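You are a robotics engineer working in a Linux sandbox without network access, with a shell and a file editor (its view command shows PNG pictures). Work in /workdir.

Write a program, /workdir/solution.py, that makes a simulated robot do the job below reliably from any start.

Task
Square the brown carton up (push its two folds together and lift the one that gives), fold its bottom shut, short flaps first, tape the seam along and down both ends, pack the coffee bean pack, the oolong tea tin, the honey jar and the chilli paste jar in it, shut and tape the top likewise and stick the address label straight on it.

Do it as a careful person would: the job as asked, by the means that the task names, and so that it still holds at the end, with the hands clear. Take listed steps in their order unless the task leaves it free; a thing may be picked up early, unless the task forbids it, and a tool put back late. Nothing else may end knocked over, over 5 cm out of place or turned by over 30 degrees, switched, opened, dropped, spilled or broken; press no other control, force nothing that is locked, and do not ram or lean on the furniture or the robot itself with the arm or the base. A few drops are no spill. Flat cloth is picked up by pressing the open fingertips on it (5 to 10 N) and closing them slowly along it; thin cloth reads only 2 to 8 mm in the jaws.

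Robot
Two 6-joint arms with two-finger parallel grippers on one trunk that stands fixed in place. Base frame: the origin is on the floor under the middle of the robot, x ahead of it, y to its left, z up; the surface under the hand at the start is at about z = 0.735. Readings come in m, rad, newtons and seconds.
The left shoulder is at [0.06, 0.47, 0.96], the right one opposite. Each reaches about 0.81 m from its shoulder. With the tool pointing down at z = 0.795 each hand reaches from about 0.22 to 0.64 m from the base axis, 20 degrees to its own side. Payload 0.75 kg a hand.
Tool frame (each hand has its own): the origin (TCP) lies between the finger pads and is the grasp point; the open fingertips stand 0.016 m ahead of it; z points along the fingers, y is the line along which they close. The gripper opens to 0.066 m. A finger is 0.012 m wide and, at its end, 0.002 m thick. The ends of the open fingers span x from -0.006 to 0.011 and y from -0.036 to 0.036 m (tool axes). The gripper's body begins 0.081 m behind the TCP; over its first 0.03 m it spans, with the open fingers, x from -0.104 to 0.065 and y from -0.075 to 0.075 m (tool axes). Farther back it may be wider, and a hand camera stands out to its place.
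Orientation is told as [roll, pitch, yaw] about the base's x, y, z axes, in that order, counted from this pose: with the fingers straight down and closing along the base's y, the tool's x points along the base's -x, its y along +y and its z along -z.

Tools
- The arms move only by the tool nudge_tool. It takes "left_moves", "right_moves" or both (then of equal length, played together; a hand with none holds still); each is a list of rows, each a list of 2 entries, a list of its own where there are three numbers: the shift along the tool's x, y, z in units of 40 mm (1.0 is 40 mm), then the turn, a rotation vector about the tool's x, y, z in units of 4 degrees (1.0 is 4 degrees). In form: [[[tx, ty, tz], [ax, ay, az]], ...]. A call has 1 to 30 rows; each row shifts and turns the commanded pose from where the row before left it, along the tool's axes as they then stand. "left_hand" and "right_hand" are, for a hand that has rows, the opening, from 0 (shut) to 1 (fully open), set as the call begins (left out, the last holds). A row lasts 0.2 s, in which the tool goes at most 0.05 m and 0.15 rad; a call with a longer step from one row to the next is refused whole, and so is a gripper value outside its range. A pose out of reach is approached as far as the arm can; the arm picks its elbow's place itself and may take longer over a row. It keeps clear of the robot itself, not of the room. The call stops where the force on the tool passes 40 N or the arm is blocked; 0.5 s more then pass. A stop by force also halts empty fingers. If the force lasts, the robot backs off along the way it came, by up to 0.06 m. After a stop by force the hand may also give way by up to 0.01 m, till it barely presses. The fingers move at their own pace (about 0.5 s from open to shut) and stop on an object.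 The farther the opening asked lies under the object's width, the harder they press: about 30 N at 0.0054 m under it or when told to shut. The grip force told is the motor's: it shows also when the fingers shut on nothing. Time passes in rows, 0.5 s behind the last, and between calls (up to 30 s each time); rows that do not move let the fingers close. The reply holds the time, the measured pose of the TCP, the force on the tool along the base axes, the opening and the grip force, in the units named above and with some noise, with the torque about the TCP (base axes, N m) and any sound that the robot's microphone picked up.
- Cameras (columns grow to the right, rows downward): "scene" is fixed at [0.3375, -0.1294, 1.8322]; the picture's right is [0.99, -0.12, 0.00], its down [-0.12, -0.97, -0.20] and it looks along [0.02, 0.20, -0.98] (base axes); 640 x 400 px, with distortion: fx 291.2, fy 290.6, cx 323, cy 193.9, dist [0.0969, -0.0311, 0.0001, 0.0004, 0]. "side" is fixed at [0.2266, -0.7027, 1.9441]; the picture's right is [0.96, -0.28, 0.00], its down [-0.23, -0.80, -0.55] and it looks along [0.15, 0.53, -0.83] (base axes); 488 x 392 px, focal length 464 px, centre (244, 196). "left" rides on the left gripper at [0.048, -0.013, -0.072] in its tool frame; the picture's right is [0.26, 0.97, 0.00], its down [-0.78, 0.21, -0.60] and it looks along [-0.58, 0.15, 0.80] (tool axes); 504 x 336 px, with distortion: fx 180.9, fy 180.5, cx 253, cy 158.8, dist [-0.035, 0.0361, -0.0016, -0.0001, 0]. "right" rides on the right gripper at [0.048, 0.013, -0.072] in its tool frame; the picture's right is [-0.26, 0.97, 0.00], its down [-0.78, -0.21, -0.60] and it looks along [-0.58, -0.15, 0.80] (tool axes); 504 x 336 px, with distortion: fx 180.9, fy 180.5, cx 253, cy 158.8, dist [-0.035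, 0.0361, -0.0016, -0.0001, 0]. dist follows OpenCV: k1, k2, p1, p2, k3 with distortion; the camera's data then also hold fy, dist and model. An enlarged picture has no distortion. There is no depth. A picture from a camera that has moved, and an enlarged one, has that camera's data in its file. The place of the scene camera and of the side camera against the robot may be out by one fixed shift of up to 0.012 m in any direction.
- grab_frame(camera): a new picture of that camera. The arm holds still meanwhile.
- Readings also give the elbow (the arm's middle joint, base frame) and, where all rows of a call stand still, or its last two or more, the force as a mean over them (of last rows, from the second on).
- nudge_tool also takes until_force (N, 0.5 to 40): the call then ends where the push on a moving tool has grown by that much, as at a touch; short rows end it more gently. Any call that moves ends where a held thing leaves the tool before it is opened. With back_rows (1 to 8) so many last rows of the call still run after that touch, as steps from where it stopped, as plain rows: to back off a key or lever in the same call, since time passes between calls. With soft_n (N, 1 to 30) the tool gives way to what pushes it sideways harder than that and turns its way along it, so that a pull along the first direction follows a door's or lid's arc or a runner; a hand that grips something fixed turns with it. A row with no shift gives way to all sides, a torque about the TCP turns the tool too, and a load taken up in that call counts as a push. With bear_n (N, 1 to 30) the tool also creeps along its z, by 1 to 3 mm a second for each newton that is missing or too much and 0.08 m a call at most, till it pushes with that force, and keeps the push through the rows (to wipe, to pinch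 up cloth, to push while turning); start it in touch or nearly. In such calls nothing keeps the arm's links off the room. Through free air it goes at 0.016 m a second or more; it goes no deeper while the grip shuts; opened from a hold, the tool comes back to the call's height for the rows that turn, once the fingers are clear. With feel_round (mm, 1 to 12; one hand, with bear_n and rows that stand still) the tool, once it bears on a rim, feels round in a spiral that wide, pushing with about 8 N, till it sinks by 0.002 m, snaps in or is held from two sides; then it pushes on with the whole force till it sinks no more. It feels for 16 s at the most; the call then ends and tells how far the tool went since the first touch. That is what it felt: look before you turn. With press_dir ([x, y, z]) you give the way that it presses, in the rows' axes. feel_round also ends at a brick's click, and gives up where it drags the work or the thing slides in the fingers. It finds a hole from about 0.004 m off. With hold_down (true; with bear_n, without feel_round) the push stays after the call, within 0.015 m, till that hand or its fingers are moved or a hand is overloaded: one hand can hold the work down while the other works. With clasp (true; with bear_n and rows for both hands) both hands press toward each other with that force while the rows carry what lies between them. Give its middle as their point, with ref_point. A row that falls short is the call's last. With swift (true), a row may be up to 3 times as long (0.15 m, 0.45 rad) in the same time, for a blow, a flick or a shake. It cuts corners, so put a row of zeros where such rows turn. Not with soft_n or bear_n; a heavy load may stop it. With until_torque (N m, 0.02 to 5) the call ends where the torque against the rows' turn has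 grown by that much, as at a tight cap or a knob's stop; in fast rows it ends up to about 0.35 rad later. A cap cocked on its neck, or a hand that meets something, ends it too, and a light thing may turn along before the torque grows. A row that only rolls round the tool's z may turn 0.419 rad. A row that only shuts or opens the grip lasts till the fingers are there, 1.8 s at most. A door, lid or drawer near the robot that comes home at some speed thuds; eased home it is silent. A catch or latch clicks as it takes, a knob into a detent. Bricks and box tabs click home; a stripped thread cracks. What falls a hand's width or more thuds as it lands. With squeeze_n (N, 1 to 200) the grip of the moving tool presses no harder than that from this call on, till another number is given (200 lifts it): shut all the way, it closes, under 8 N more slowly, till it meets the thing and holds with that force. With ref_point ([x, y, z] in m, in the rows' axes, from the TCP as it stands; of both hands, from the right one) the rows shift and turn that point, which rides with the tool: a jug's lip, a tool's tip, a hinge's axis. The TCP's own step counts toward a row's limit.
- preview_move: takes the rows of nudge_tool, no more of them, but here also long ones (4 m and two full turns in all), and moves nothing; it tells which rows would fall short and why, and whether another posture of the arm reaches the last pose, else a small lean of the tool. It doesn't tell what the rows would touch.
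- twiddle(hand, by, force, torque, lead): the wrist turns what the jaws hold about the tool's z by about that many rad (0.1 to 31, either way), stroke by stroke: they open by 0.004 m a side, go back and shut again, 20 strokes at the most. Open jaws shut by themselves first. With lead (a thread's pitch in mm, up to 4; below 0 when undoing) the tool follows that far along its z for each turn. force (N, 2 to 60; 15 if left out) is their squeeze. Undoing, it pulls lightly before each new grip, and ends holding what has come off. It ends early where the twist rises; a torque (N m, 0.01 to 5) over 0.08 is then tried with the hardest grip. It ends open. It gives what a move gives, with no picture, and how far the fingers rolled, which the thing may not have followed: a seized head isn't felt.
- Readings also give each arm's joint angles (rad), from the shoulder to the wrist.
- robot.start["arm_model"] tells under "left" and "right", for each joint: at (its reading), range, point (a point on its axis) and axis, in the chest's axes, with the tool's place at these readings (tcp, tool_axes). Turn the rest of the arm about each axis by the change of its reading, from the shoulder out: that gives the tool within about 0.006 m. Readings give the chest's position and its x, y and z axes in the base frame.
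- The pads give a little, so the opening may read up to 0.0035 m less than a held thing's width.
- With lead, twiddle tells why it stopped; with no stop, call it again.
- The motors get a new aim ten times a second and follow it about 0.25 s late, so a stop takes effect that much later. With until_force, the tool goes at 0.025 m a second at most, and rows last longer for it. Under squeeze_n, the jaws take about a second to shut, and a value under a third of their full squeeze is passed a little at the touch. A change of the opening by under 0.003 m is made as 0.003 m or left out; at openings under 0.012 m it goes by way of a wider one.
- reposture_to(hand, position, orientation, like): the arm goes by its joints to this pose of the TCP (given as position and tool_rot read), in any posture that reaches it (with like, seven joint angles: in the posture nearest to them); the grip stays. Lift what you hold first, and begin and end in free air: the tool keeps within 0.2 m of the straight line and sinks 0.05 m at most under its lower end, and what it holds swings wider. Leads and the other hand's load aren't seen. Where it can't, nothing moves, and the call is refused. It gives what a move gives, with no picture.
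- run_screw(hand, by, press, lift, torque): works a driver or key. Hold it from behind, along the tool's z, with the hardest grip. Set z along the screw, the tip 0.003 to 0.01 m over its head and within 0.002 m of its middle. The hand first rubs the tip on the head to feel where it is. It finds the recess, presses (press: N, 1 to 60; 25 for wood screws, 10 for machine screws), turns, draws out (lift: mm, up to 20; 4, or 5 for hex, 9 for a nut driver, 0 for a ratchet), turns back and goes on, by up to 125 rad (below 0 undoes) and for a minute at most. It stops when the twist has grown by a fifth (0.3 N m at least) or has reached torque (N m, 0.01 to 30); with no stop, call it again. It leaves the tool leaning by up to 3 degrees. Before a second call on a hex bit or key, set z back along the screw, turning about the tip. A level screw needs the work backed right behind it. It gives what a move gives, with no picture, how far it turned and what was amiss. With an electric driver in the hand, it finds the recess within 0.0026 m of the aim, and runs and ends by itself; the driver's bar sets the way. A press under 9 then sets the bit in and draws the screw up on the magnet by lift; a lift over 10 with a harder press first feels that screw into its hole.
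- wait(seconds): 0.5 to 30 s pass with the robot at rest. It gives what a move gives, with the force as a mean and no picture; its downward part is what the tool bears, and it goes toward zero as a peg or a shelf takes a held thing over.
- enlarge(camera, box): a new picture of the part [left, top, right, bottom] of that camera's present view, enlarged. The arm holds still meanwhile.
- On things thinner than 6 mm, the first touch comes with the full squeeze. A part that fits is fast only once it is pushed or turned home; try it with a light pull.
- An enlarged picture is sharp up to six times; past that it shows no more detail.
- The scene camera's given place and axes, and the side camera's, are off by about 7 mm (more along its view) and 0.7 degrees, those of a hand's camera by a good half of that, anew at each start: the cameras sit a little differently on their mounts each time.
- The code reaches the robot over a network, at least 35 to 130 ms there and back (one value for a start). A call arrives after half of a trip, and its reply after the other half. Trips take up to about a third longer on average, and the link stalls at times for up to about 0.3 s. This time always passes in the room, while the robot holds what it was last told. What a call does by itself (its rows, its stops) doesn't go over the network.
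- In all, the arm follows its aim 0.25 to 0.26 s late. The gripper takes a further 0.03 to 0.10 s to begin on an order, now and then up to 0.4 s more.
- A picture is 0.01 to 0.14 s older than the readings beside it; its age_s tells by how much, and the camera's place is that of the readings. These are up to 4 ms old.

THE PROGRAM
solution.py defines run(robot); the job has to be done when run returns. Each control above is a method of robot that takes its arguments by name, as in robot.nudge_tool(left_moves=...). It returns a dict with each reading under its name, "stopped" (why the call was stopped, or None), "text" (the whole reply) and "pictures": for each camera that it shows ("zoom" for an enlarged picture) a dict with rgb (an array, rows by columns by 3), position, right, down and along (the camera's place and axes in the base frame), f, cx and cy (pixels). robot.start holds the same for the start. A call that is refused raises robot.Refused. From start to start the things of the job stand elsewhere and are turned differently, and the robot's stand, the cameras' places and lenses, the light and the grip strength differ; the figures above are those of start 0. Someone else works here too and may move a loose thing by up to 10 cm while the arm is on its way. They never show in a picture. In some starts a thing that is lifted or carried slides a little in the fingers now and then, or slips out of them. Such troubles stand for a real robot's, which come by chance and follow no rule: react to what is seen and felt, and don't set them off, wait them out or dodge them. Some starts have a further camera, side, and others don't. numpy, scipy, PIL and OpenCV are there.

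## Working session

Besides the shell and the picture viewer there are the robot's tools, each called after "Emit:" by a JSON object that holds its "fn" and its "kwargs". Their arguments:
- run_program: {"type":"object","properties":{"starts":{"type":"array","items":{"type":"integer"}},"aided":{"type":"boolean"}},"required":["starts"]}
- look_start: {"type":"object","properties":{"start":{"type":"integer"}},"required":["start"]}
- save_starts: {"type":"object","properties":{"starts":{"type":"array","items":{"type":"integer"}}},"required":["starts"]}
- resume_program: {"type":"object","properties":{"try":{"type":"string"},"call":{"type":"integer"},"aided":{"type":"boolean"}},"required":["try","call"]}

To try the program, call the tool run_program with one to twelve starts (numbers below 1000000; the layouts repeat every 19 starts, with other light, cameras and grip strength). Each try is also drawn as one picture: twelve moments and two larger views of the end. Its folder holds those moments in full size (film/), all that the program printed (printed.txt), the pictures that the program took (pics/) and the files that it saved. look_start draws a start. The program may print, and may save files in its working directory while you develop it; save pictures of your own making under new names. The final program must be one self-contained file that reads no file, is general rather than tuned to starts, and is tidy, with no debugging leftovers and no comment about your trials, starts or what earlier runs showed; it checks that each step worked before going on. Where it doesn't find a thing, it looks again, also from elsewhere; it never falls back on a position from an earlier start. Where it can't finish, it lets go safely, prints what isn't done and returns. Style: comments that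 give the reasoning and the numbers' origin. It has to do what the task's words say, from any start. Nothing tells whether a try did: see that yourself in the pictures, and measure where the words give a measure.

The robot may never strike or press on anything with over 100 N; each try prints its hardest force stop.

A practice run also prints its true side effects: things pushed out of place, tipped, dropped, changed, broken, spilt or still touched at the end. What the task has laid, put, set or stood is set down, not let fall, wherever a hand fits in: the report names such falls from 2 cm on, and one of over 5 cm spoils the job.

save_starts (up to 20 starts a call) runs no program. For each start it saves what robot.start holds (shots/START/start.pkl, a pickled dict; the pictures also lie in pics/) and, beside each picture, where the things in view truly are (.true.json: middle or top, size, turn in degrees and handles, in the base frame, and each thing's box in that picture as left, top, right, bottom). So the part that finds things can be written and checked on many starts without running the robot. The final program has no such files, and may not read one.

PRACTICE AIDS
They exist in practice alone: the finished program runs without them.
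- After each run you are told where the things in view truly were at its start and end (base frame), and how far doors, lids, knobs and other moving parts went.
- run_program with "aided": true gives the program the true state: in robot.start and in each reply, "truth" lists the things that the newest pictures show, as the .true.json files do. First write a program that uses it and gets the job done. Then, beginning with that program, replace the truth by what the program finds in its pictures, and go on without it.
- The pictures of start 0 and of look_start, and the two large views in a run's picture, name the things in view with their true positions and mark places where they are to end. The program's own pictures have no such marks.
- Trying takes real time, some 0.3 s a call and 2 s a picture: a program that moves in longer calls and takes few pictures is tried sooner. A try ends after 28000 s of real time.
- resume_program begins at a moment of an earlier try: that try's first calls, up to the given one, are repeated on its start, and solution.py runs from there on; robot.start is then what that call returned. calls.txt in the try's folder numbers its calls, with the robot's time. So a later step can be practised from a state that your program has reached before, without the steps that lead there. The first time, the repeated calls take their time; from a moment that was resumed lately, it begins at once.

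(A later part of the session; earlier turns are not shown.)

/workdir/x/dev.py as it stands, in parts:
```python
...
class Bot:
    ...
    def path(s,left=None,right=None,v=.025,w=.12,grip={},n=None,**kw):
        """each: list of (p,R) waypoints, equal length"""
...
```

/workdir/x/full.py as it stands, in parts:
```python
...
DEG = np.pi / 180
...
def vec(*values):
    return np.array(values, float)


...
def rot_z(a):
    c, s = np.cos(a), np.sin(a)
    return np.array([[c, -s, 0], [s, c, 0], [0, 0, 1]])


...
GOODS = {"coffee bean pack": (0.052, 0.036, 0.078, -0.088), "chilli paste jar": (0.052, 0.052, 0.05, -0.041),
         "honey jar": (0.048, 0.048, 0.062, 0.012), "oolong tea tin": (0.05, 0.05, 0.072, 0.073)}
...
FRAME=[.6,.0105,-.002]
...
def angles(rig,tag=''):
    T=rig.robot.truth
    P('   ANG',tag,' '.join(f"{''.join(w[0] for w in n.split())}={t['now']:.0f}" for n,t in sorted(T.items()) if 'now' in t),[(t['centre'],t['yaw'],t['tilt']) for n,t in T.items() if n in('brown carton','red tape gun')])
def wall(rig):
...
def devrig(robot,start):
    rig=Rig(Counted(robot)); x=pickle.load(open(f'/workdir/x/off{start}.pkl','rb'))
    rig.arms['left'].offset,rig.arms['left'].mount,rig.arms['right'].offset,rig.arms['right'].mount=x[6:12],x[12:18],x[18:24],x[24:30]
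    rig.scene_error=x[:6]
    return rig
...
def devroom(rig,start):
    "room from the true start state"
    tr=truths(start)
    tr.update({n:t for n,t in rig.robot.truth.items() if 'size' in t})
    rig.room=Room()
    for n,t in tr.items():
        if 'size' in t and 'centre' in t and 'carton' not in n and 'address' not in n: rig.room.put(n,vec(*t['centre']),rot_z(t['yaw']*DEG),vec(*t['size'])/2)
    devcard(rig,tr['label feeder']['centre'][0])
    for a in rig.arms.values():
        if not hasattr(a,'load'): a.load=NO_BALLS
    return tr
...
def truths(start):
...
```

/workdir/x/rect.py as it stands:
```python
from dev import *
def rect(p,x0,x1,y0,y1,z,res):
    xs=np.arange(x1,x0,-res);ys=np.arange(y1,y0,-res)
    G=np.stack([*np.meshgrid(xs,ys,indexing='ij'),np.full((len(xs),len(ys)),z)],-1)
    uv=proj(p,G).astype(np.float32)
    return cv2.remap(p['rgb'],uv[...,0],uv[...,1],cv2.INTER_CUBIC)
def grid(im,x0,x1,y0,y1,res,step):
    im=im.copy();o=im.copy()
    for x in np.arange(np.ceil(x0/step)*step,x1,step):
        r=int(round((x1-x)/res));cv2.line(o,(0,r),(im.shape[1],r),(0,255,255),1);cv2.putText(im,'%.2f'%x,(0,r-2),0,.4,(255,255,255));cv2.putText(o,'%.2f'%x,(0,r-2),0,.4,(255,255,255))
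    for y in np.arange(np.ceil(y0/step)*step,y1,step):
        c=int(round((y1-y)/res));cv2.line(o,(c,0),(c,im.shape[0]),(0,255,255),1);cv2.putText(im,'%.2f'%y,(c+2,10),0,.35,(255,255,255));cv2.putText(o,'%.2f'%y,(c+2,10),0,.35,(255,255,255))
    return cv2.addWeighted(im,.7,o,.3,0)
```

```bash
cd /workdir; C=250 ./L 5 384
```

```text
/workdir/runs/088_start7
   LABEL laid ([0.394, 0.049, 0.853], 0.6, 2, [0.84, 0.867]) 0.0 [array([-4., -0., -0.]), array([-0., -0.,  0.])] [-1.6  2.4  1. ]
   CHOICE press 1.0 1
   LABEL pressed ([0.394, 0.049, 0.852], -0.4, 0, [0.84, 0.865]) 0.0 [array([-0.,  1.,  7.]), array([ 1., -1., -2.])] [-5.8  7.9 12.6]
   LABEL stroked ([0.399, 0.0451, 0.853], -0.4, 0, [0.84, 0.865]) 0.0 [array([7., 6., 7.]), array([ 5., -5., -2.])] [-0.7 14.1 12.6]
   LABEL opened ([0.399, 0.0441, 0.851], -0.4, 0, [0.84, 0.862]) 0.0122 [array([4., 2., 7.]), array([ 2., -2., -2.])] [-0.1  4.   7.8]
CK opened 661
   LABEL back ([0.3991, 0.0401, 0.841], -0.4, 0, [0.84, 0.842]) 0.0122 [array([4., 2., 7.]), array([ 1.,  0., -0.])] [-1.3  4.1  6.4]
   LABEL back ([0.3991, 0.0401, 0.841], -0.4, 0, [0.84, 0.842]) 0.0122 [array([4., 1., 7.]), array([ 1.,  0., -1.])] [-1.   4.5  7.6]
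   LABEL stroked ([0.3993, 0.0171, 0.841], 1.6, 0, [0.84, 0.842]) 0.0122 [array([2., 1., 7.]), array([ 0., -1., -1.])] [-2.8  6.3  5.7]
   LABEL off ([0.3993, 0.0171, 0.841], 1.6, 0, [0.84, 0.842]) 0.0122 [array([-1.,  2., -1.]), array([-0., -1., -1.])] [ 3.3 -3.5 -1.2]
   CHOICE park 1.0 0
   CHOICE park 1.0 0
   LABEL end ([0.3993, 0.0171, 0.841], 1.6, 0, [0.84, 0.842]) 0.0122 [array([3., 1., 4.]), array([2., 6., 0.])] [-1.8 -1.  -1.5]
CK done 678
```

View /workdir/v/m.png

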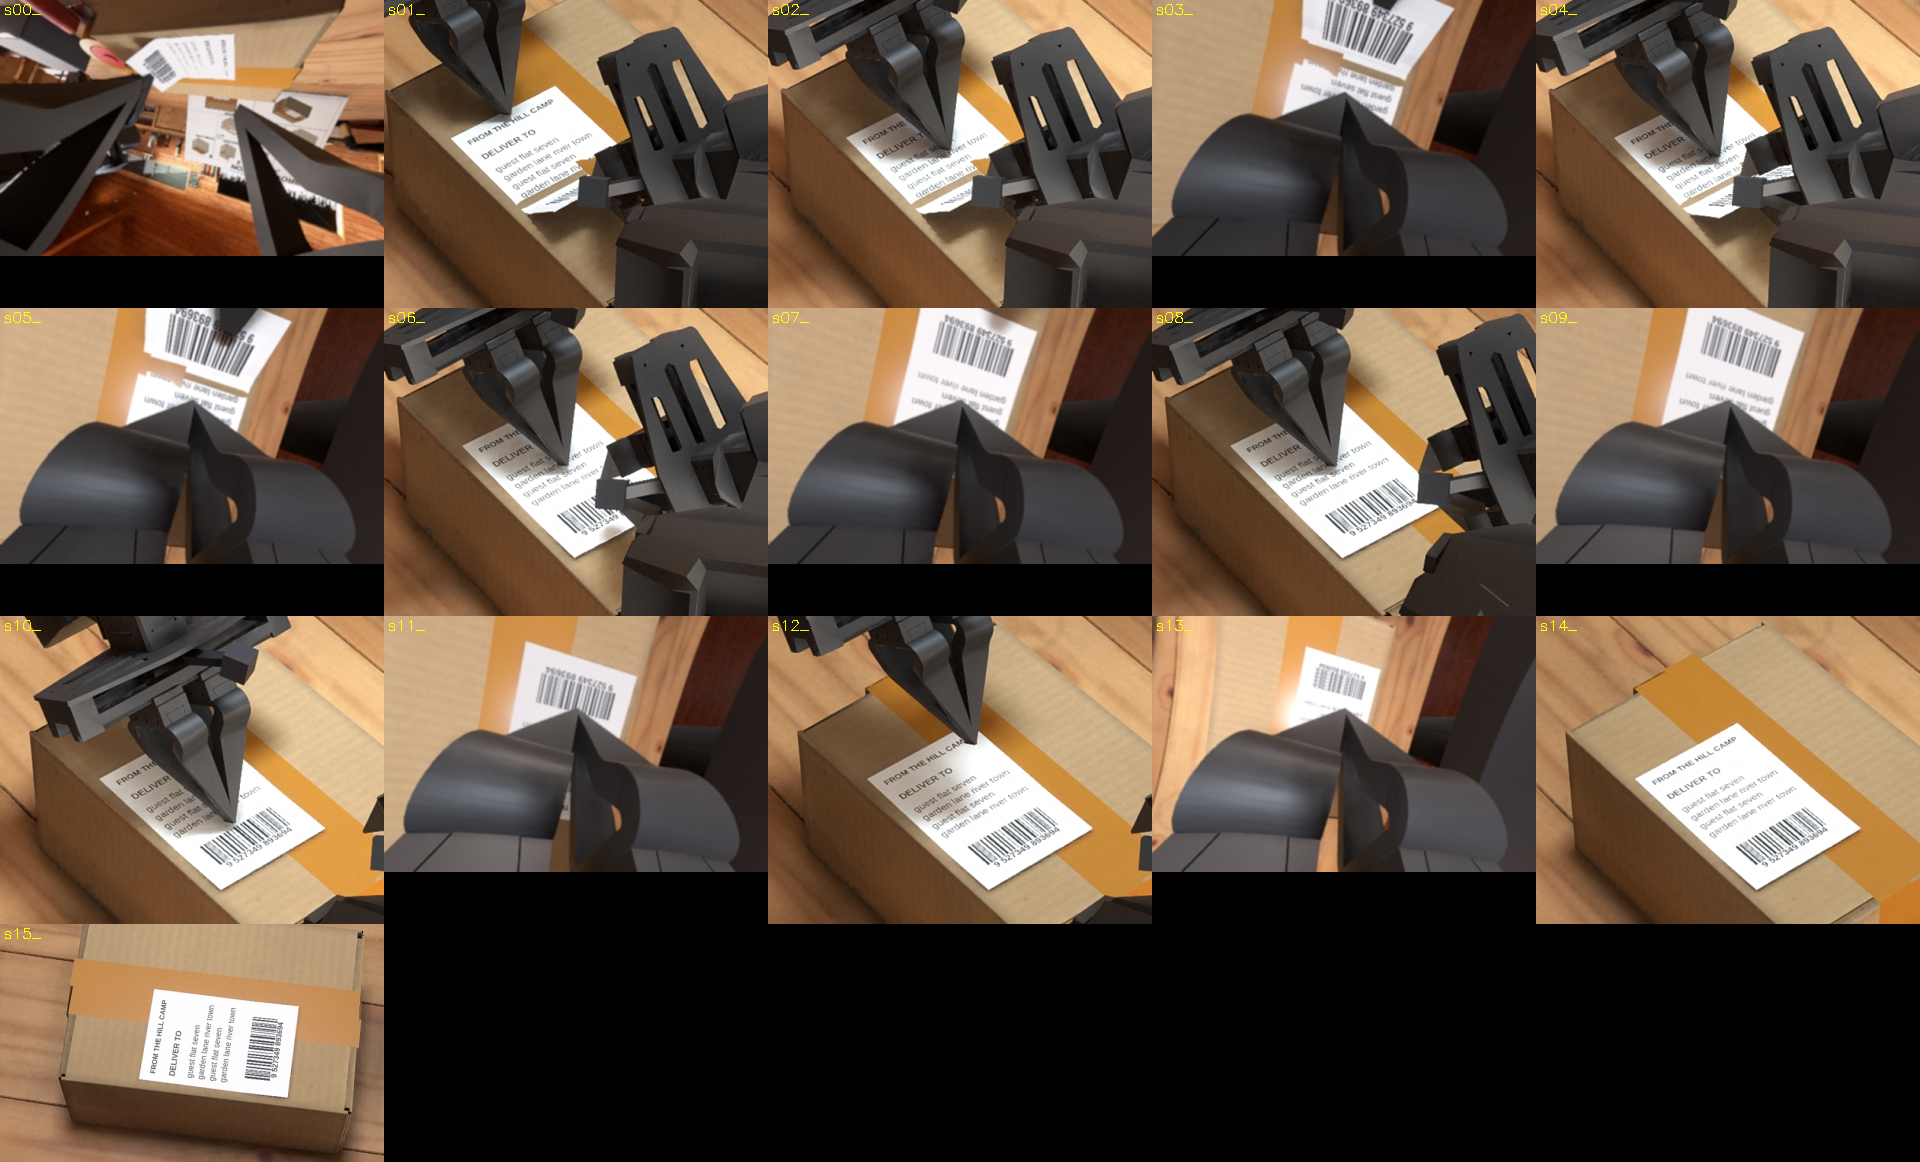

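```bash
cd /workdir
cat x/e_square2.py; echo ------; cat x/e_overbend.py; echo -----; cat x/e_t1.py
```

```text
import full
def run(robot):
    rig=devrig(robot,7); full.log_move=lambda *a:None
    c=rig.robot.truth['brown carton'];e1=rot_z(c['yaw']*DEG)@X; e2=np.cross(Z,e1); O=vec(*c['centre'][:2],TABLE)-e1*.11
    M=O+e1*.2+Z*.1+e2*.03
    CL=vec(-.005,.033,TIP); CR=vec(0,-.033,TIP)
    COR=np.array([[x,y,TIP] for x in(-.006,.007) for y in(-.035,-.033,.033,.035)])
    def RR(p,t,pitch=0):
        return posed(rot(e1*pitch*DEG)@axes_zx(-Z*np.cos(t*DEG)-e1*np.sin(t*DEG),-e2),CR,p)
    def RL(p,t=28,psi=45,lean=0):
        n=rot_z(-psi*DEG)@e1
        R=rot(-e2*lean*DEG)@axes_zy(-Z*np.cos(t*DEG)+n*np.sin(t*DEG),-n)
        return posed(R,CL,p-Z*((COR-CL)@R[2]).min())
    def tips():
        a=place(rig.pose('left'),CL)-O;b=place(rig.pose('right'),CR)-O
        return np.round([a@e1*1e3,a[2]*1e3,b@e1*1e3,b[2]*1e3],1),rig.force('left'),rig.force('right')
    def show(tag):
        T=rig.robot.truth;c=T['brown carton'];P('  ',tag,*tips(),T['left wall']['now'],c['foot_top_z'],c['centre'],c['yaw'],c['tilt'],rig.reading['stopped'])
        return T['left wall']['now']
    for h,p in (('left',RL(O-e1*.012+Z*.1)),('right',RR(O+e1*.38+Z*.1,15))):
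        rig.swing(h,rig.arms[h].solve(p,rig.arms[h].goal)); rig.settle(h)
    rig.move({'left':RL(O-e1*.008+Z*.015),'right':RR(O+e1*.376+Z*.015,15)}); rig.settle(*HANDS)
    rig.move({'left':RL(O-e1*.006-Z*.002),'right':RR(O+e1*.375-Z*.002,15)},step=.005); show('touch')
    z0=place(rig.pose('right'),CR)[2]-TABLE; zl=place(rig.pose('left'),CL)[2]-TABLE
    rig.move({'left':RL(O-e1*.004+Z*(zl+.001)),'right':RR(O+e1*.373+Z*(z0+.0082),15)},step=.005); rig.settle('right',point=CR,within=vec(.002,.0015,.0007),rounds=8)
    show('down')
    def at(th,s,dx,dl,dr,lz,tl=(),tr=(15,)):
        return RL(O+e2*dx+e1*(s+dl)+Z*lz,*tl),RR(O+e2*dx+e1*(s+.22)+Z*.0035+(e1*np.cos(th*DEG)+Z*np.sin(th*DEG))*(.15-dr),*tr)
    lz=zl+.001
    rig.move({'left':at(2,.003,0,.008,0,lz)[0]},step=.004); show('push')
    for a in ((2,.003,0,.012,.008,lz),(7,.003,0,.013,.012,lz),(12,0.003,0,.012,.013,lz),(20,0.003,0,.009,.011,.003),(30,.02,.01,.006,.008,.004,(28,65,5)),(45,.05,.025,.004,.007,.004,(22,85,18),(15,5)),(60,.08,.045,.002,.006,.004,(10,90,28),(15,12)),(75,.1,.045,0,.005,.004,(0,90,35),(15,20)),(84,.1,.045,-.001,.004,.004,(0,90,40),(12,25))):
        l,r=at(*a); rig.move({'left':l,'right':r},step=.006); th=show(a[:2])
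        if a[0]==20 and th<8 and not os.environ.get('DRY'): return
    snap(rig,M,cam='side'); ck(rig,'open',O=O,e1=e1)
    l,r=at(86,.1,.045,-.001,.003,.004,(0,90,40),(3,25)); rig.move({'right':r},step=.004,turn=.04); show('press')
    rig.move({'left':[shifted(l,-e1*.02),shifted(l,-e1*.04+Z*.15)]},step=.015); show('left away')
    snap(rig,M,cam='side'); ck(rig,'held',O=O,e1=e1)
    for n,t in rig.robot.truth.items():
        if 'now' in t: P(n,t)
------
import full
def run(robot):
    rig,ex=resume(robot,'023_start7','held'); full.log_move=lambda *a:None
    O,e1=ex['O'],ex['e1']; e2=np.cross(Z,e1); CR=vec(0,-.033,TIP); M=vec(.4,.05,.85)
    def RR(p,t,pitch=0): return posed(rot(e1*pitch*DEG)@axes_zx(-Z*np.cos(t*DEG)-e1*np.sin(t*DEG),-e2),CR,p)
    def at(th,dr,t=3): return RR(O+e2*.045+e1*.32+Z*.0035+(e1*np.cos(th*DEG)+Z*np.sin(th*DEG))*(.15-dr),t,25)
    def show(tag):
        P('  ',tag,np.round(place(rig.pose('right'),CR),3),rig.force('right'),wall(rig),rig.robot.truth.get('right wall',{}).get('pivot'),rig.reading['stopped'])
    rig.move({'left':shifted(rig.goal('left'),Y*.12+Z*.08)})
    for th in (95,105,115,125,133,137):
        rig.move({'right':at(th,.002)},step=.006); show(th)
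    snap(rig,M,cam='side')
    for th,dr in ((125,.002),(110,.001),(100,0),(92,-.002),(88,-.006)):
        rig.move({'right':at(th,dr)},step=.006); show(th)
    rig.move({'right':shifted(rig.goal('right'),Z*.03)},step=.006); show('off')
    rig.move({'right':shifted(rig.goal('right'),Z*.08-Y*.08)}); snap(rig,M,cam='side'); ck(rig,'square')
-----
import full
SIDES=(('left',-1),('right',1))
def pin(s,g,back=0,e=-1,c=.022,k=1):
    z=-e*Y*np.cos(g*DEG)-Z*np.sin(g*DEG)
    return vec(s*.1118,e*.097,c)-z*back,axes_zy(z,-k*X)
def run(robot):
    rig,ex=resume(robot,'027_start7','square'); devroom(rig,7)
    C=vec(.4035,.013,.8135); e1=rot_z(-89*DEG)@X; R0=np.c_[e1,np.cross(Z,e1),Z]
    rig.room.put('carton',C,R0,vec(.12,.127,.079))
    def box(a,at,R=R0): return at,rot(-R[:,0]*a*DEG)@R
    def route(g,back,*w,**k): return {h:[compose(b,pin(s,g,back,**k)) for b in w] for h,s in SIDES}
    E=vec(.32,.013,.862)
    path=[box(*k) for k in((0,C),(0,C+Z*.04),(15,C+Z*.08),(30,C+Z*.1),(45,C+Z*.1-X*.02),(60,C+Z*.1-X*.045),(75,C+Z*.09-X*.065),(90,E+Z*.015))]
    rig.enter([0],lambda o:{h:route(27,.07,path[0])[h]+route(27,0,*path)[h] for h in HANDS},'pinch',skip=('carton','platform'),opening=.035); rig.settle(*HANDS); pb(rig,'entered')
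    rig.move(route(27,0,path[0]),step=.012); rig.settle(*HANDS); rig.grip({h:0 for h in HANDS}); pb(rig,'pinched')
    rig.move(route(27,0,*path[1:]),step=.015,turn=.08); pb(rig,'air')
    if not os.environ.get('DRY') and boxpose(rig)[0][2]<.86: return
    rig.move(route(27,0,box(90,E)),step=.005); pb(rig,'down')
    rig.grip({h:.025 for h in HANDS}); rig.move(route(0,0,box(90,E),c=0)); rig.move(route(-20,0,box(90,E),c=0)); rig.settle(*HANDS); pb(rig,'regrip'); angles(rig)
    rig.grip({h:0 for h in HANDS})
    E2=vec(.45,.05,.862); R1=np.c_[-Y,X,Z]
    rig.move(route(-20,0,box(90,E+Z*.012),box(90,E2+Z*.012,R1),c=0),step=.015); rig.settle(*HANDS); rig.move(route(-20,0,box(90,E2,R1),c=0),step=.005)
    pb(rig,'there'); snap(rig,E2,cam='side')
    B=box(90,E2,R1); ck(rig,'there',B=B)
    # fold pinched short flaps outwards, to find the range
    def fold(s,a,g=-20):
        H=vec(s*.11,-.046,0); R=rot_z(-s*a*DEG); p,A=pin(s,g,c=0)
        return compose(B,(H+R@(p-H),R@A))
    for a in (-30,-55): rig.move({h:[fold(s,a+20),fold(s,a+10),fold(s,a)] for h,s in SIDES},step=.008); angles(rig,a); P(rig.force('left'),rig.force('right'))
    rig.move({h:[fold(s,-45),fold(s,-35)] for h,s in SIDES},step=.008); rig.grip({h:.06 for h in HANDS}); angles(rig,'open'); snap(rig,E2,cam='side')
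```

```bash
cd /workdir; cat > /tmp/t.py <<'E'
import sys; sys.path.insert(0,'/workdir/x')
from full import *
import full; full.FRAME[:]=[0,0,0]
W=np.full((4*420,5*384,3),255,np.uint8)
for s in range(19):
    T=truths(s); c=T['brown carton']; R=rot_z(c['yaw']*DEG); O=vec(*c['centre'][:2],0)-R[:,0]*.11
    g=T['red tape gun']; Rg=rot_z(g['yaw']*DEG); roll=vec(*g['centre'][:2],0)-Rg@vec(-.036,-.0095,0); f=T['label feeder']['centre']
    tr=T.get('flat produce tray')
    print(s,'carton',np.round(c['centre'][:2],3),c['yaw'],'roll rel',np.round((R.T@(roll-O)-X*.37)[:2],3),'feeder',np.round(f[:2],2),'tray',tr and (np.round((R.T@(vec(*tr['centre'])-O))[:2],3),round(tr['yaw']%90)),'guess' if 'tilt' not in c or 'tilt' not in g else '')
    im=W[s//5*420:,s%5*384:][:420,:384]; px=lambda p:(int(192-(p[1]-.08)*300),int(400-(p[0]-.0)*400*.75-60))
    def poly(c,R,h,col): cv2.polylines(im,[np.array([px(c+R@vec(a*h[0],b*h[1],0)) for a,b in((1,1),(1,-1),(-1,-1),(-1,1))])],True,col,1)
    poly(O+R[:,0]*.185,R,(.185,.126),(0,100,200)); poly(O+R[:,0]*.185,R,(.185,.05),(0,100,200))
    cv2.circle(im,px(roll),int(.054*300),(0,0,255)); poly(roll+Rg@vec(-.125,-.026,0),Rg,(.065,.01),(0,0,255)); poly(roll+Rg@vec(.085,-.045,0),Rg,(.03,.028),(0,0,255))
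    poly(vec(*f),np.eye(3),(.06,.06),(0,0,0))
    if tr: poly(vec(*tr['centre']),rot_z(tr['yaw']*DEG),(.09,.095),(0,150,0))
    for n in GOODS:
        if n in T: cv2.circle(im,px(T[n]['centre']),8,(0,150,0))
    for x in(f[0]-.195,f[0]+.22): cv2.line(im,px((x,.7)),px((x,-.55)),(150,150,150))
    cv2.circle(im,px((.06,.47)),5,(0,0,0),-1); cv2.circle(im,px((.06,-.47)),5,(0,0,0),-1); cv2.putText(im,str(s),(5,120),0,.8,(0,0,0))
cv2.imwrite('v/a.png',np.vstack([W[i*420+95:i*420+345] for i in range(4)]))
E
python3 /tmp/t.py
```

```text
0 carton [0.418 0.085] -91.0 roll rel [0.056 0.064] feeder [ 0.47 -0.41] tray (array([-0.25 , -0.011]), 12) guess
1 carton [0.374 0.029] -87.0 roll rel [0.062 0.085] feeder [ 0.42 -0.46] tray (array([-0.258,  0.033]), 70) guess
2 carton [0.421 0.072] -95.0 roll rel [0.056 0.098] feeder [ 0.47 -0.41] tray (array([-0.13 , -0.043]), 81) 
3 carton [0.373 0.016] -91.0 roll rel [0.05  0.084] feeder [ 0.42 -0.46] tray (array([-0.146,  0.088]), 8) 
4 carton [0.375 0.031] -84.0 roll rel [0.063 0.034] feeder [ 0.42 -0.46] tray None 
5 carton [0.418 0.076] -102.0 roll rel [0.047 0.161] feeder [ 0.47 -0.41] tray (array([-0.223,  0.007]), 0) 
6 carton [0.445 0.229] -90.0 roll rel [0.058 0.031] feeder [ 0.47 -0.26] tray (array([-0.136, -0.021]), 22) guess
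7 carton [0.361 0.13 ] -91.0 roll rel [0.051 0.099] feeder [ 0.42 -0.36] tray (array([-0.227,  0.021]), 62) 
8 carton [0.372 0.176] -92.0 roll rel [0.069 0.085] feeder [ 0.42 -0.31] tray (array([-0.139, -0.014]), 53) 
9 carton [0.475 0.043] -84.0 roll rel [ 0.056 -0.032] feeder [ 0.52 -0.46] tray (array([-0.193,  0.062]), 27) guess
10 carton [0.445 0.179] -90.0 roll rel [0.081 0.067] feeder [ 0.47 -0.31] tray (array([-0.25 , -0.014]), 51) 
11 carton [0.42 0.1 ] -90 roll rel [0.142 0.122] feeder [ 0.52 -0.46] tray (array([-0.153,  0.135]), 12) guess
12 carton [0.436 0.242] -95.0 roll rel [0.079 0.078] feeder [ 0.47 -0.26] tray (array([-0.198,  0.011]), 24) 
13 carton [0.378 0.239] -93.0 roll rel [0.072 0.098] feeder [ 0.42 -0.26] tray (array([-0.213, -0.029]), 79) 
14 carton [0.421 0.067] -95.0 roll rel [0.051 0.082] feeder [ 0.47 -0.41] tray None guess
15 carton [0.43  0.176] -87.0 roll rel [0.071 0.041] feeder [ 0.47 -0.31] tray (array([-0.136,  0.063]), 18) 
16 carton [0.42  0.117] -93.0 roll rel [0.052 0.078] feeder [ 0.47 -0.36] tray (array([-0.155,  0.061]), 16) 
17 carton [0.445 0.08 ] -90.0 roll rel [0.055 0.037] feeder [ 0.47 -0.41] tray (array([-0.183, -0.053]), 5) 
18 carton [0.411 0.177] -79.0 roll rel [0.072 0.021] feeder [ 0.47 -0.31] tray (array([-0.191,  0.073]), 20) 
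```

View /workdir/v/a.png

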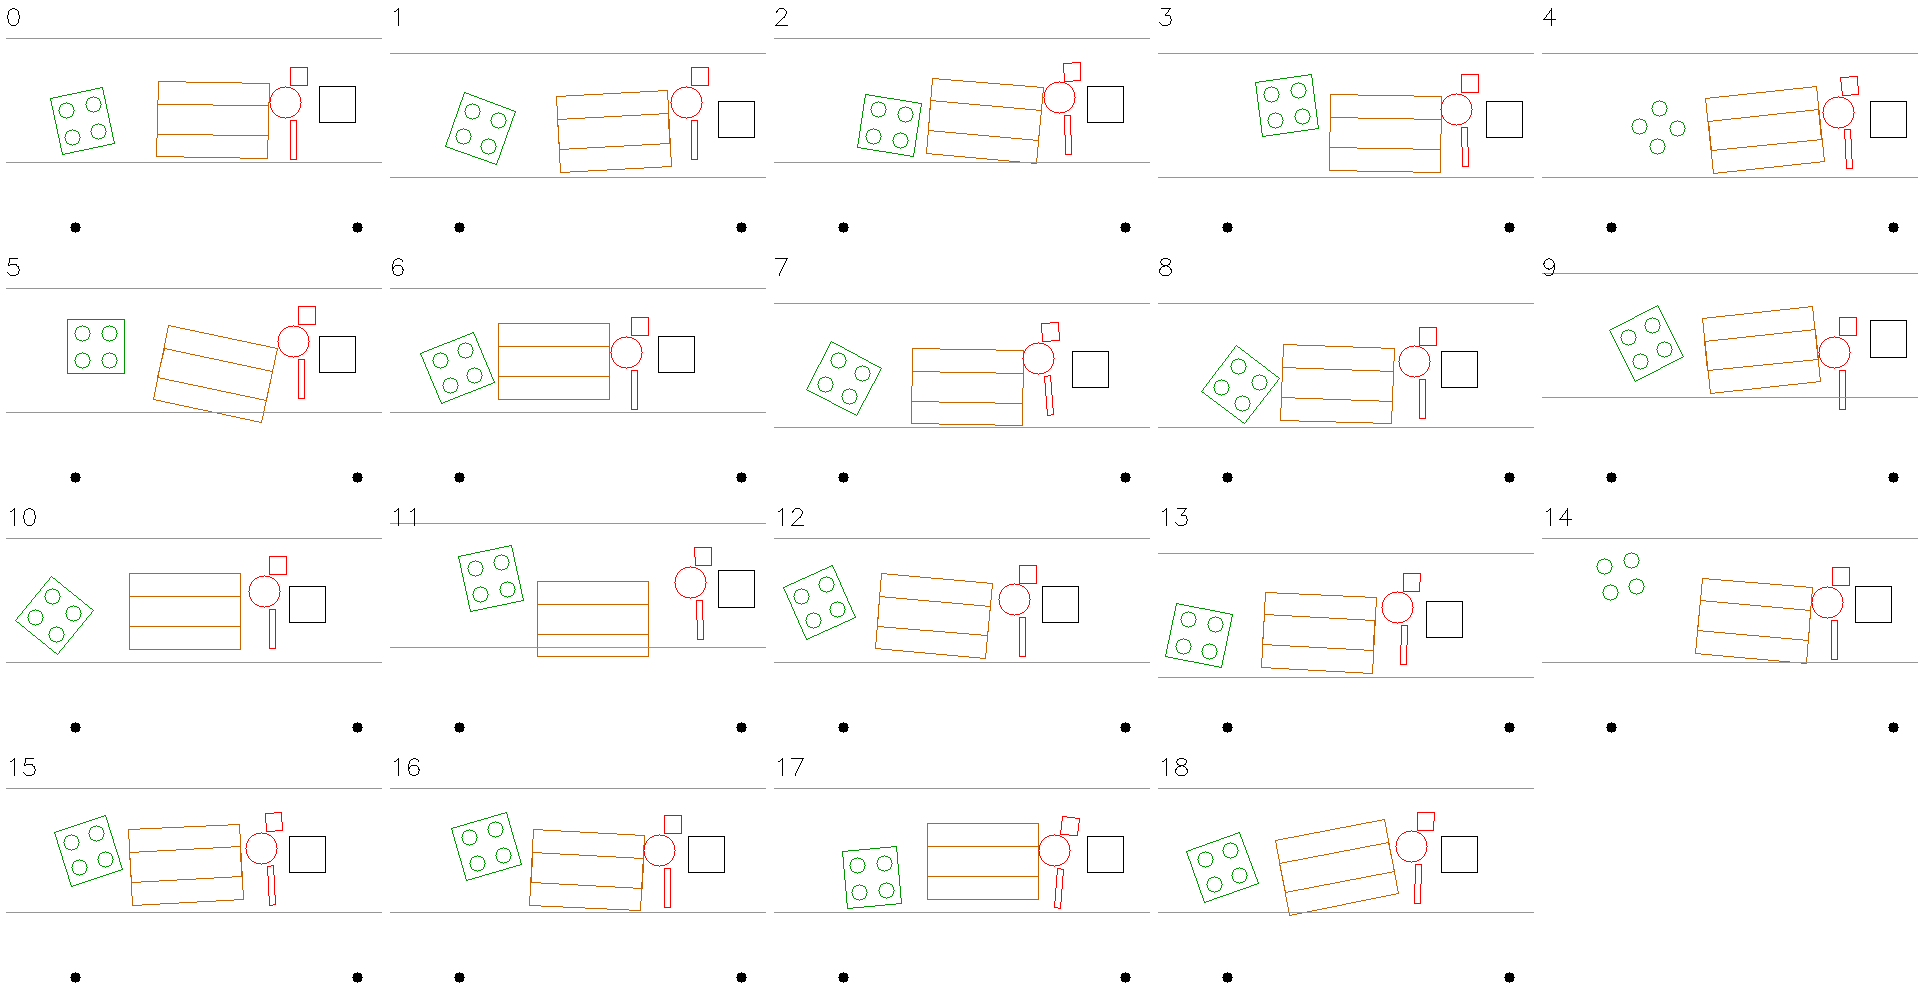

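```bash
cd /workdir
cat x/cal2.py; echo -----; cat x/cal6.py; echo ----; cat runs/042_start7/solution.py | head -60; echo ---; sed -n 1,80p runs/006_start7/solution.py
```

```text
from rect import *
import sys,warnings;warnings.simplefilter('ignore')
from scipy.optimize import least_squares
from cal1 import *
def woodmask(o,ook):
    f=cv2.GaussianBlur(o.astype(np.float32),(0,0),3)+1
    a=np.log(f[...,0]/f[...,1]);b=np.log(f[...,1]/f[...,2]);l=np.log(f[...,0])
    c=(slice(280,650),slice(250,1250))
    return a,b,l
for s in (7,0,16):
    d=pickle.load(open(f'../runs/006_start{s}/cal.pkl','rb'))
    o=np.zeros(G.shape,np.uint8);ook=np.zeros(G.shape[:2],bool)
    for p in d['scene']:
        im,ok,_=warp(p);o[ok]=im[ok];ook|=ok
    T={t['name']:t for t in d['truth']}
    def cut(c,sx,sy,yaw):
        L=(G-A(*c))@Rz(yaw*D); ook[(abs(L[...,0])<sx/2)&(abs(L[...,1])<sy/2)]=False
    fx,fy=T['address label']['centre'][0]+.026,T['address label']['centre'][1]
    c=T['brown carton'];cut(A(*c['centre'])+Rz(c['yaw']*D)@A(.075,0,0),.41,.29,c['yaw'])
    cut(np.mean([T[k]['centre'] for k in T if 'jar' in k or 'tin' in k or 'pack' in k],0),.25,.25,T['honey jar']['yaw'])
    cut(A(fx+.01,fy,0),.2,.2,0);cut(A(fx+.05,fy+.16,0),.26,.16,0);cut(A(fx-.09,fy+.14,0),.15,.06,0)
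    ook&=(G[...,0]>fx-.17)&(G[...,1]>fy-.15)&(G[...,1]<fy+1.0)&~((G[...,0]>fx+.21)&(G[...,1]>fy+.24))
    v=o.copy();v[~ook]//=3;cv2.imwrite(f'../v/o{s}.png',v[:,:,::-1]);ob=band(o);out=[]
    sift=cv2.SIFT_create(contrastThreshold=.02)
    g8=lambda b:np.clip(b*900+128,0,255).astype(np.uint8)
    k0,d0=sift.detectAndCompute(g8(ob),ook.astype(np.uint8))
    P0=np.array([A(BOX[1]-k.pt[1]*RES,BOX[3]-k.pt[0]*RES,TZ) for k in k0])
    for h,q,(pp,R),q0,p,txt,cmd in d['hand']:
        im,ok,dd=warp(p);ok&=(np.linalg.norm(dd,axis=-1)<.55)&(im[...,0]>60)
        k1,d1=sift.detectAndCompute(g8(band(im)),cv2.erode(ok.astype(np.uint8),np.ones((15,15),np.uint8)))
        P1=np.array([A(BOX[1]-k.pt[1]*RES,BOX[3]-k.pt[0]*RES,TZ) for k in k1])
        M=np.sqrt(np.maximum(0,(d1**2).sum(1)[:,None]+(d0**2).sum(1)-2*d1@d0.T));M[np.linalg.norm(P1[:,None]-P0,axis=-1)>.1]=1e4
        j=M.argmin(1);S=np.sort(M,1);g=S[:,0]<.8*S[:,1]
        r=None
        if g.sum()>=8:
            Hm,inl=cv2.findHomography(P1[g,:2]*1e3,P0[j[g],:2]*1e3,cv2.RANSAC,2.)
            inl=inl.ravel()>0;P=P0[j[g]][inl];U=proj(p,P1[g][inl])
            if inl.sum()>=10:
                f=lambda x:np.r_[(onz(moved(p,x),U,TZ)-P)[:,:2].ravel(),x[:3]*.01,x[3:]*.002]
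                x=least_squares(f,np.zeros(6),loss='cauchy',f_scale=.001).x
                e=np.linalg.norm(f(x)[:-6].reshape(-1,2),axis=1);r=(x,P,U,g.sum(),np.median(e))
        out.append(r)
        print(None if r is None else (len(r[1]),round(float(r[4])*1000,1)),end=' ')
    print()
    pickle.dump(out,open(f'loc{s}.pkl','wb'))
-----
from full import *
import dev
def load(s):
    d=pickle.load(open(f'../runs/042_start{s}/cal.pkl','rb'));L=pickle.load(open(f'locw{s}.pkl','rb'));obs=[]
    for (h,q,pose,q0,p,txt,cmd),r in zip(d['hand'],L):
        if r is None or not .0003<r[4]<.0012 or len(r[1])<18: continue
        k=np.linspace(0,len(r[1])-1,18).astype(int); T=forward(h,q)
        rays=dev.ray(p,r[2][k])@T[1]; rays/=np.linalg.norm(rays,axis=1)[:,None]
        obs.append((h,q,T[1].T@(p['position']-T[0]),rays,r[1][k],np.sign(q-q0)))
    return obs,d['scene'][0]['position']
def resid(x,obs,C):
    out=[];Rs=rot(x[3:6]);c=C+x[:3]
    for h,q,cam,rays,Pt,sg in obs:
        a=x[6:33] if h=='left' else x[33:60]
        p,R=forward(h,q+a[:6]+a[18:24]*sg); B=rot(a[15:18]); p=SHOULDER[h]+a[12:15]+B@(p-SHOULDER[h]); R=B@R
        r=(Pt-C)@Rs.T; Pw=c+r*((TABLE-c[2])/r[:,2:3])
        d=(Pw-p-R@(cam+a[6:9]))@(R@rot(a[9:12])); d/=np.linalg.norm(d,axis=1)[:,None]
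        out.append(np.cross(d,rays).ravel()*200)
    return np.concatenate(out)
if __name__=='__main__':
  for s in (7,16):
    obs,C=load(s)
    for name,b,t in (('plain',1e-6,1e-6),('shift',.008,1e-6),('shift+tilt',.008,.01)):
        pr=np.r_[[.01]*3,[.012]*3,np.tile(np.r_[[.06]*6,[.004]*3,[.007]*3,[b]*3,t,t,1e-6,[.002]*6,[1]*3],2)]
        f=lambda u:np.r_[resid(u*pr,obs,C),u*.5]
        r=least_squares(f,np.zeros(60),loss='soft_l1',f_scale=.5,max_nfev=25);x=r.x*pr
        print(s,name,'cost',round(r.cost,1),'scene',np.round(x[:3]*1e3,1),np.round(x[3:6]/DEG,2))
        for a in (x[6:33],x[33:60]): print('    off',np.round(a[:6]/DEG,1),'mount',np.round(a[6:9]*1e3,1),'base',np.round(a[12:15]*1e3,1),np.round(a[15:17]/DEG,2))
----
import sys; sys.path.insert(0,'/workdir/x')
from full import *
import full
def run(robot):
    rig=Rig(Counted(robot)); QUIET[0]=True; rng=np.random.default_rng(2)
    rig.room.put('all',vec(.6,0,.78),np.eye(3),vec(.6,1,.08)); rig.room.put('card',vec(.8,0,.87),np.eye(3),vec(.16,.6,.17))
    park={h:(vec(.22,-SIGN[h]*.66,1.15),rot_z(-SIGN[h]*.8)@DOWN) for h in HANDS}
    def goto(h): rig.travel(h,rig.arms[h].solve(park[h],vec(0,0,1.5,0,1.5,0)))
    for h in HANDS: goto(h)
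    out={'scene':[],'hand':[],'truth':robot.start.get('truth')}
    p=robot.start['pictures']['scene']; H,W=p['rgb'].shape[:2]
    for x in (.38,.66):
        for y in (-.35,0,.35):
            d=vec(x,y,TABLE)-p['position']; u,v=p['cx']+p['f']*(d@p['right'])/(d@p['along']),p['cy']+p['f']*(d@p['down'])/(d@p['along']); r=.19*p['f']/(d@p['along']); rw=r*W/H
            out['scene'].append(robot.enlarge(camera='scene',box=[int(max(0,u-rw)),int(max(0,v-r)),int(min(W,u+rw)),int(min(H,v+r))])['pictures']['zoom'])
    for h in HANDS:
        qs=[]
        while len(qs)<56:
            q=rng.uniform([-.2,-.6,.5,-2.8,-1.7,-2.9],[1.3,.9,2.4,2.8,2.0,2.9]); T=forward(h,q)
            c=place(T,vec(.048,0,-.072)); d=T[1]@vec(-.58,0,.8)
            if slack(q)<.15 or d[2]>-.55 or T[1][2,2]>-.15 or not .95<c[2]<1.08: continue
            g=c+d*(TABLE-c[2])/d[2]
            if not(.36<g[0]<.7 and -.45<g[1]<.5): continue
            if rig.room.gaps(rig.arms[h].balls(q,.066)).min()<.035: continue
            qs.append(q)
        while qs:
            k=int(np.argmin([np.abs(q-rig.arms[h].goal).sum() for q in qs])); q=qs.pop(k); q0=rig.joints(h)
            try: rig.travel(h,q)
            except (Trouble,robot.Refused) as e: P('skip',e); rig.arms[h].restart(rig.joints(h)); continue
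            out['hand'].append((h,rig.joints(h),forward(h,rig.joints(h)),q0,rig.robot.grab_frame(camera=h)['pictures'][h],rig.reading['text'],rig.arms[h].command))
        try: goto(h)
        except (Trouble,robot.Refused) as e: P('park',e)
    pickle.dump(out,open('cal.pkl','wb')); P(len(out['hand']))
---
import sys; sys.path.insert(0,'/workdir/x')
from dev import *
def run(robot):
    b=Bot(robot); rng=np.random.default_rng(1)
    park={'left':(A(.22,.66,1.15),Rz(.8)@R0),'right':(A(.22,-.66,1.15),Rz(-.8)@R0)}
    b.path(**{h:(A(*b.cmd[h][0][:2],1.15),R0) for h in SG},v=.04)
    b.path(**park,v=.04)
    out={'scene':[],'hand':[],'truth':robot.start.get('truth')}
    for x in (.38,.66):
        for y in (-.35,0,.35): out['scene'].append(b.zoom('scene',A(x,y,.735),.19))
    for h in SG:
        s=SG[h]; n=0
        b.go(h,A(.35,-s*.3,1.05),R0,v=.04)
        while n<24:
            p=A(rng.uniform(.3,.5),-s*rng.uniform(-.05,.4),rng.uniform(.89,1.02))
            R=Rz(s*rng.uniform(-1,1.9))@rv(A(*rng.uniform(-.5,.5,2),0))@R0
            R=rv(A(s*rng.uniform(0,.6),0,0))@R
            ok=True;q=b.q(h)
            for t in np.linspace(0,1,12):
                qs=ik(h,*interp(*b.cmd[h],p,R,t))
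                if not qs: ok=False;break
                q2=min(qs,key=lambda a:np.abs(a-q).sum())
                if margin(q2)<.1 or np.abs(q2-q).max()>.5 or abs(q2[4])<.25: ok=False;break
                q=q2
            if not ok or (R@A(-.58,0,.8))[2]>-.6: continue
            q0=b.q(h); b.go(h,p,R,v=.04,w=.145); n+=1
            out['hand'].append((h,b.q(h),b.pose(h),q0,b.pic(h),b.last['text'],b.cmd[h]))
        b.go(h,A(.35,-s*.35,1.1),R0,v=.04); b.go(h,*park[h],v=.04)
    pickle.dump(out,open('cal.pkl','wb'))
```

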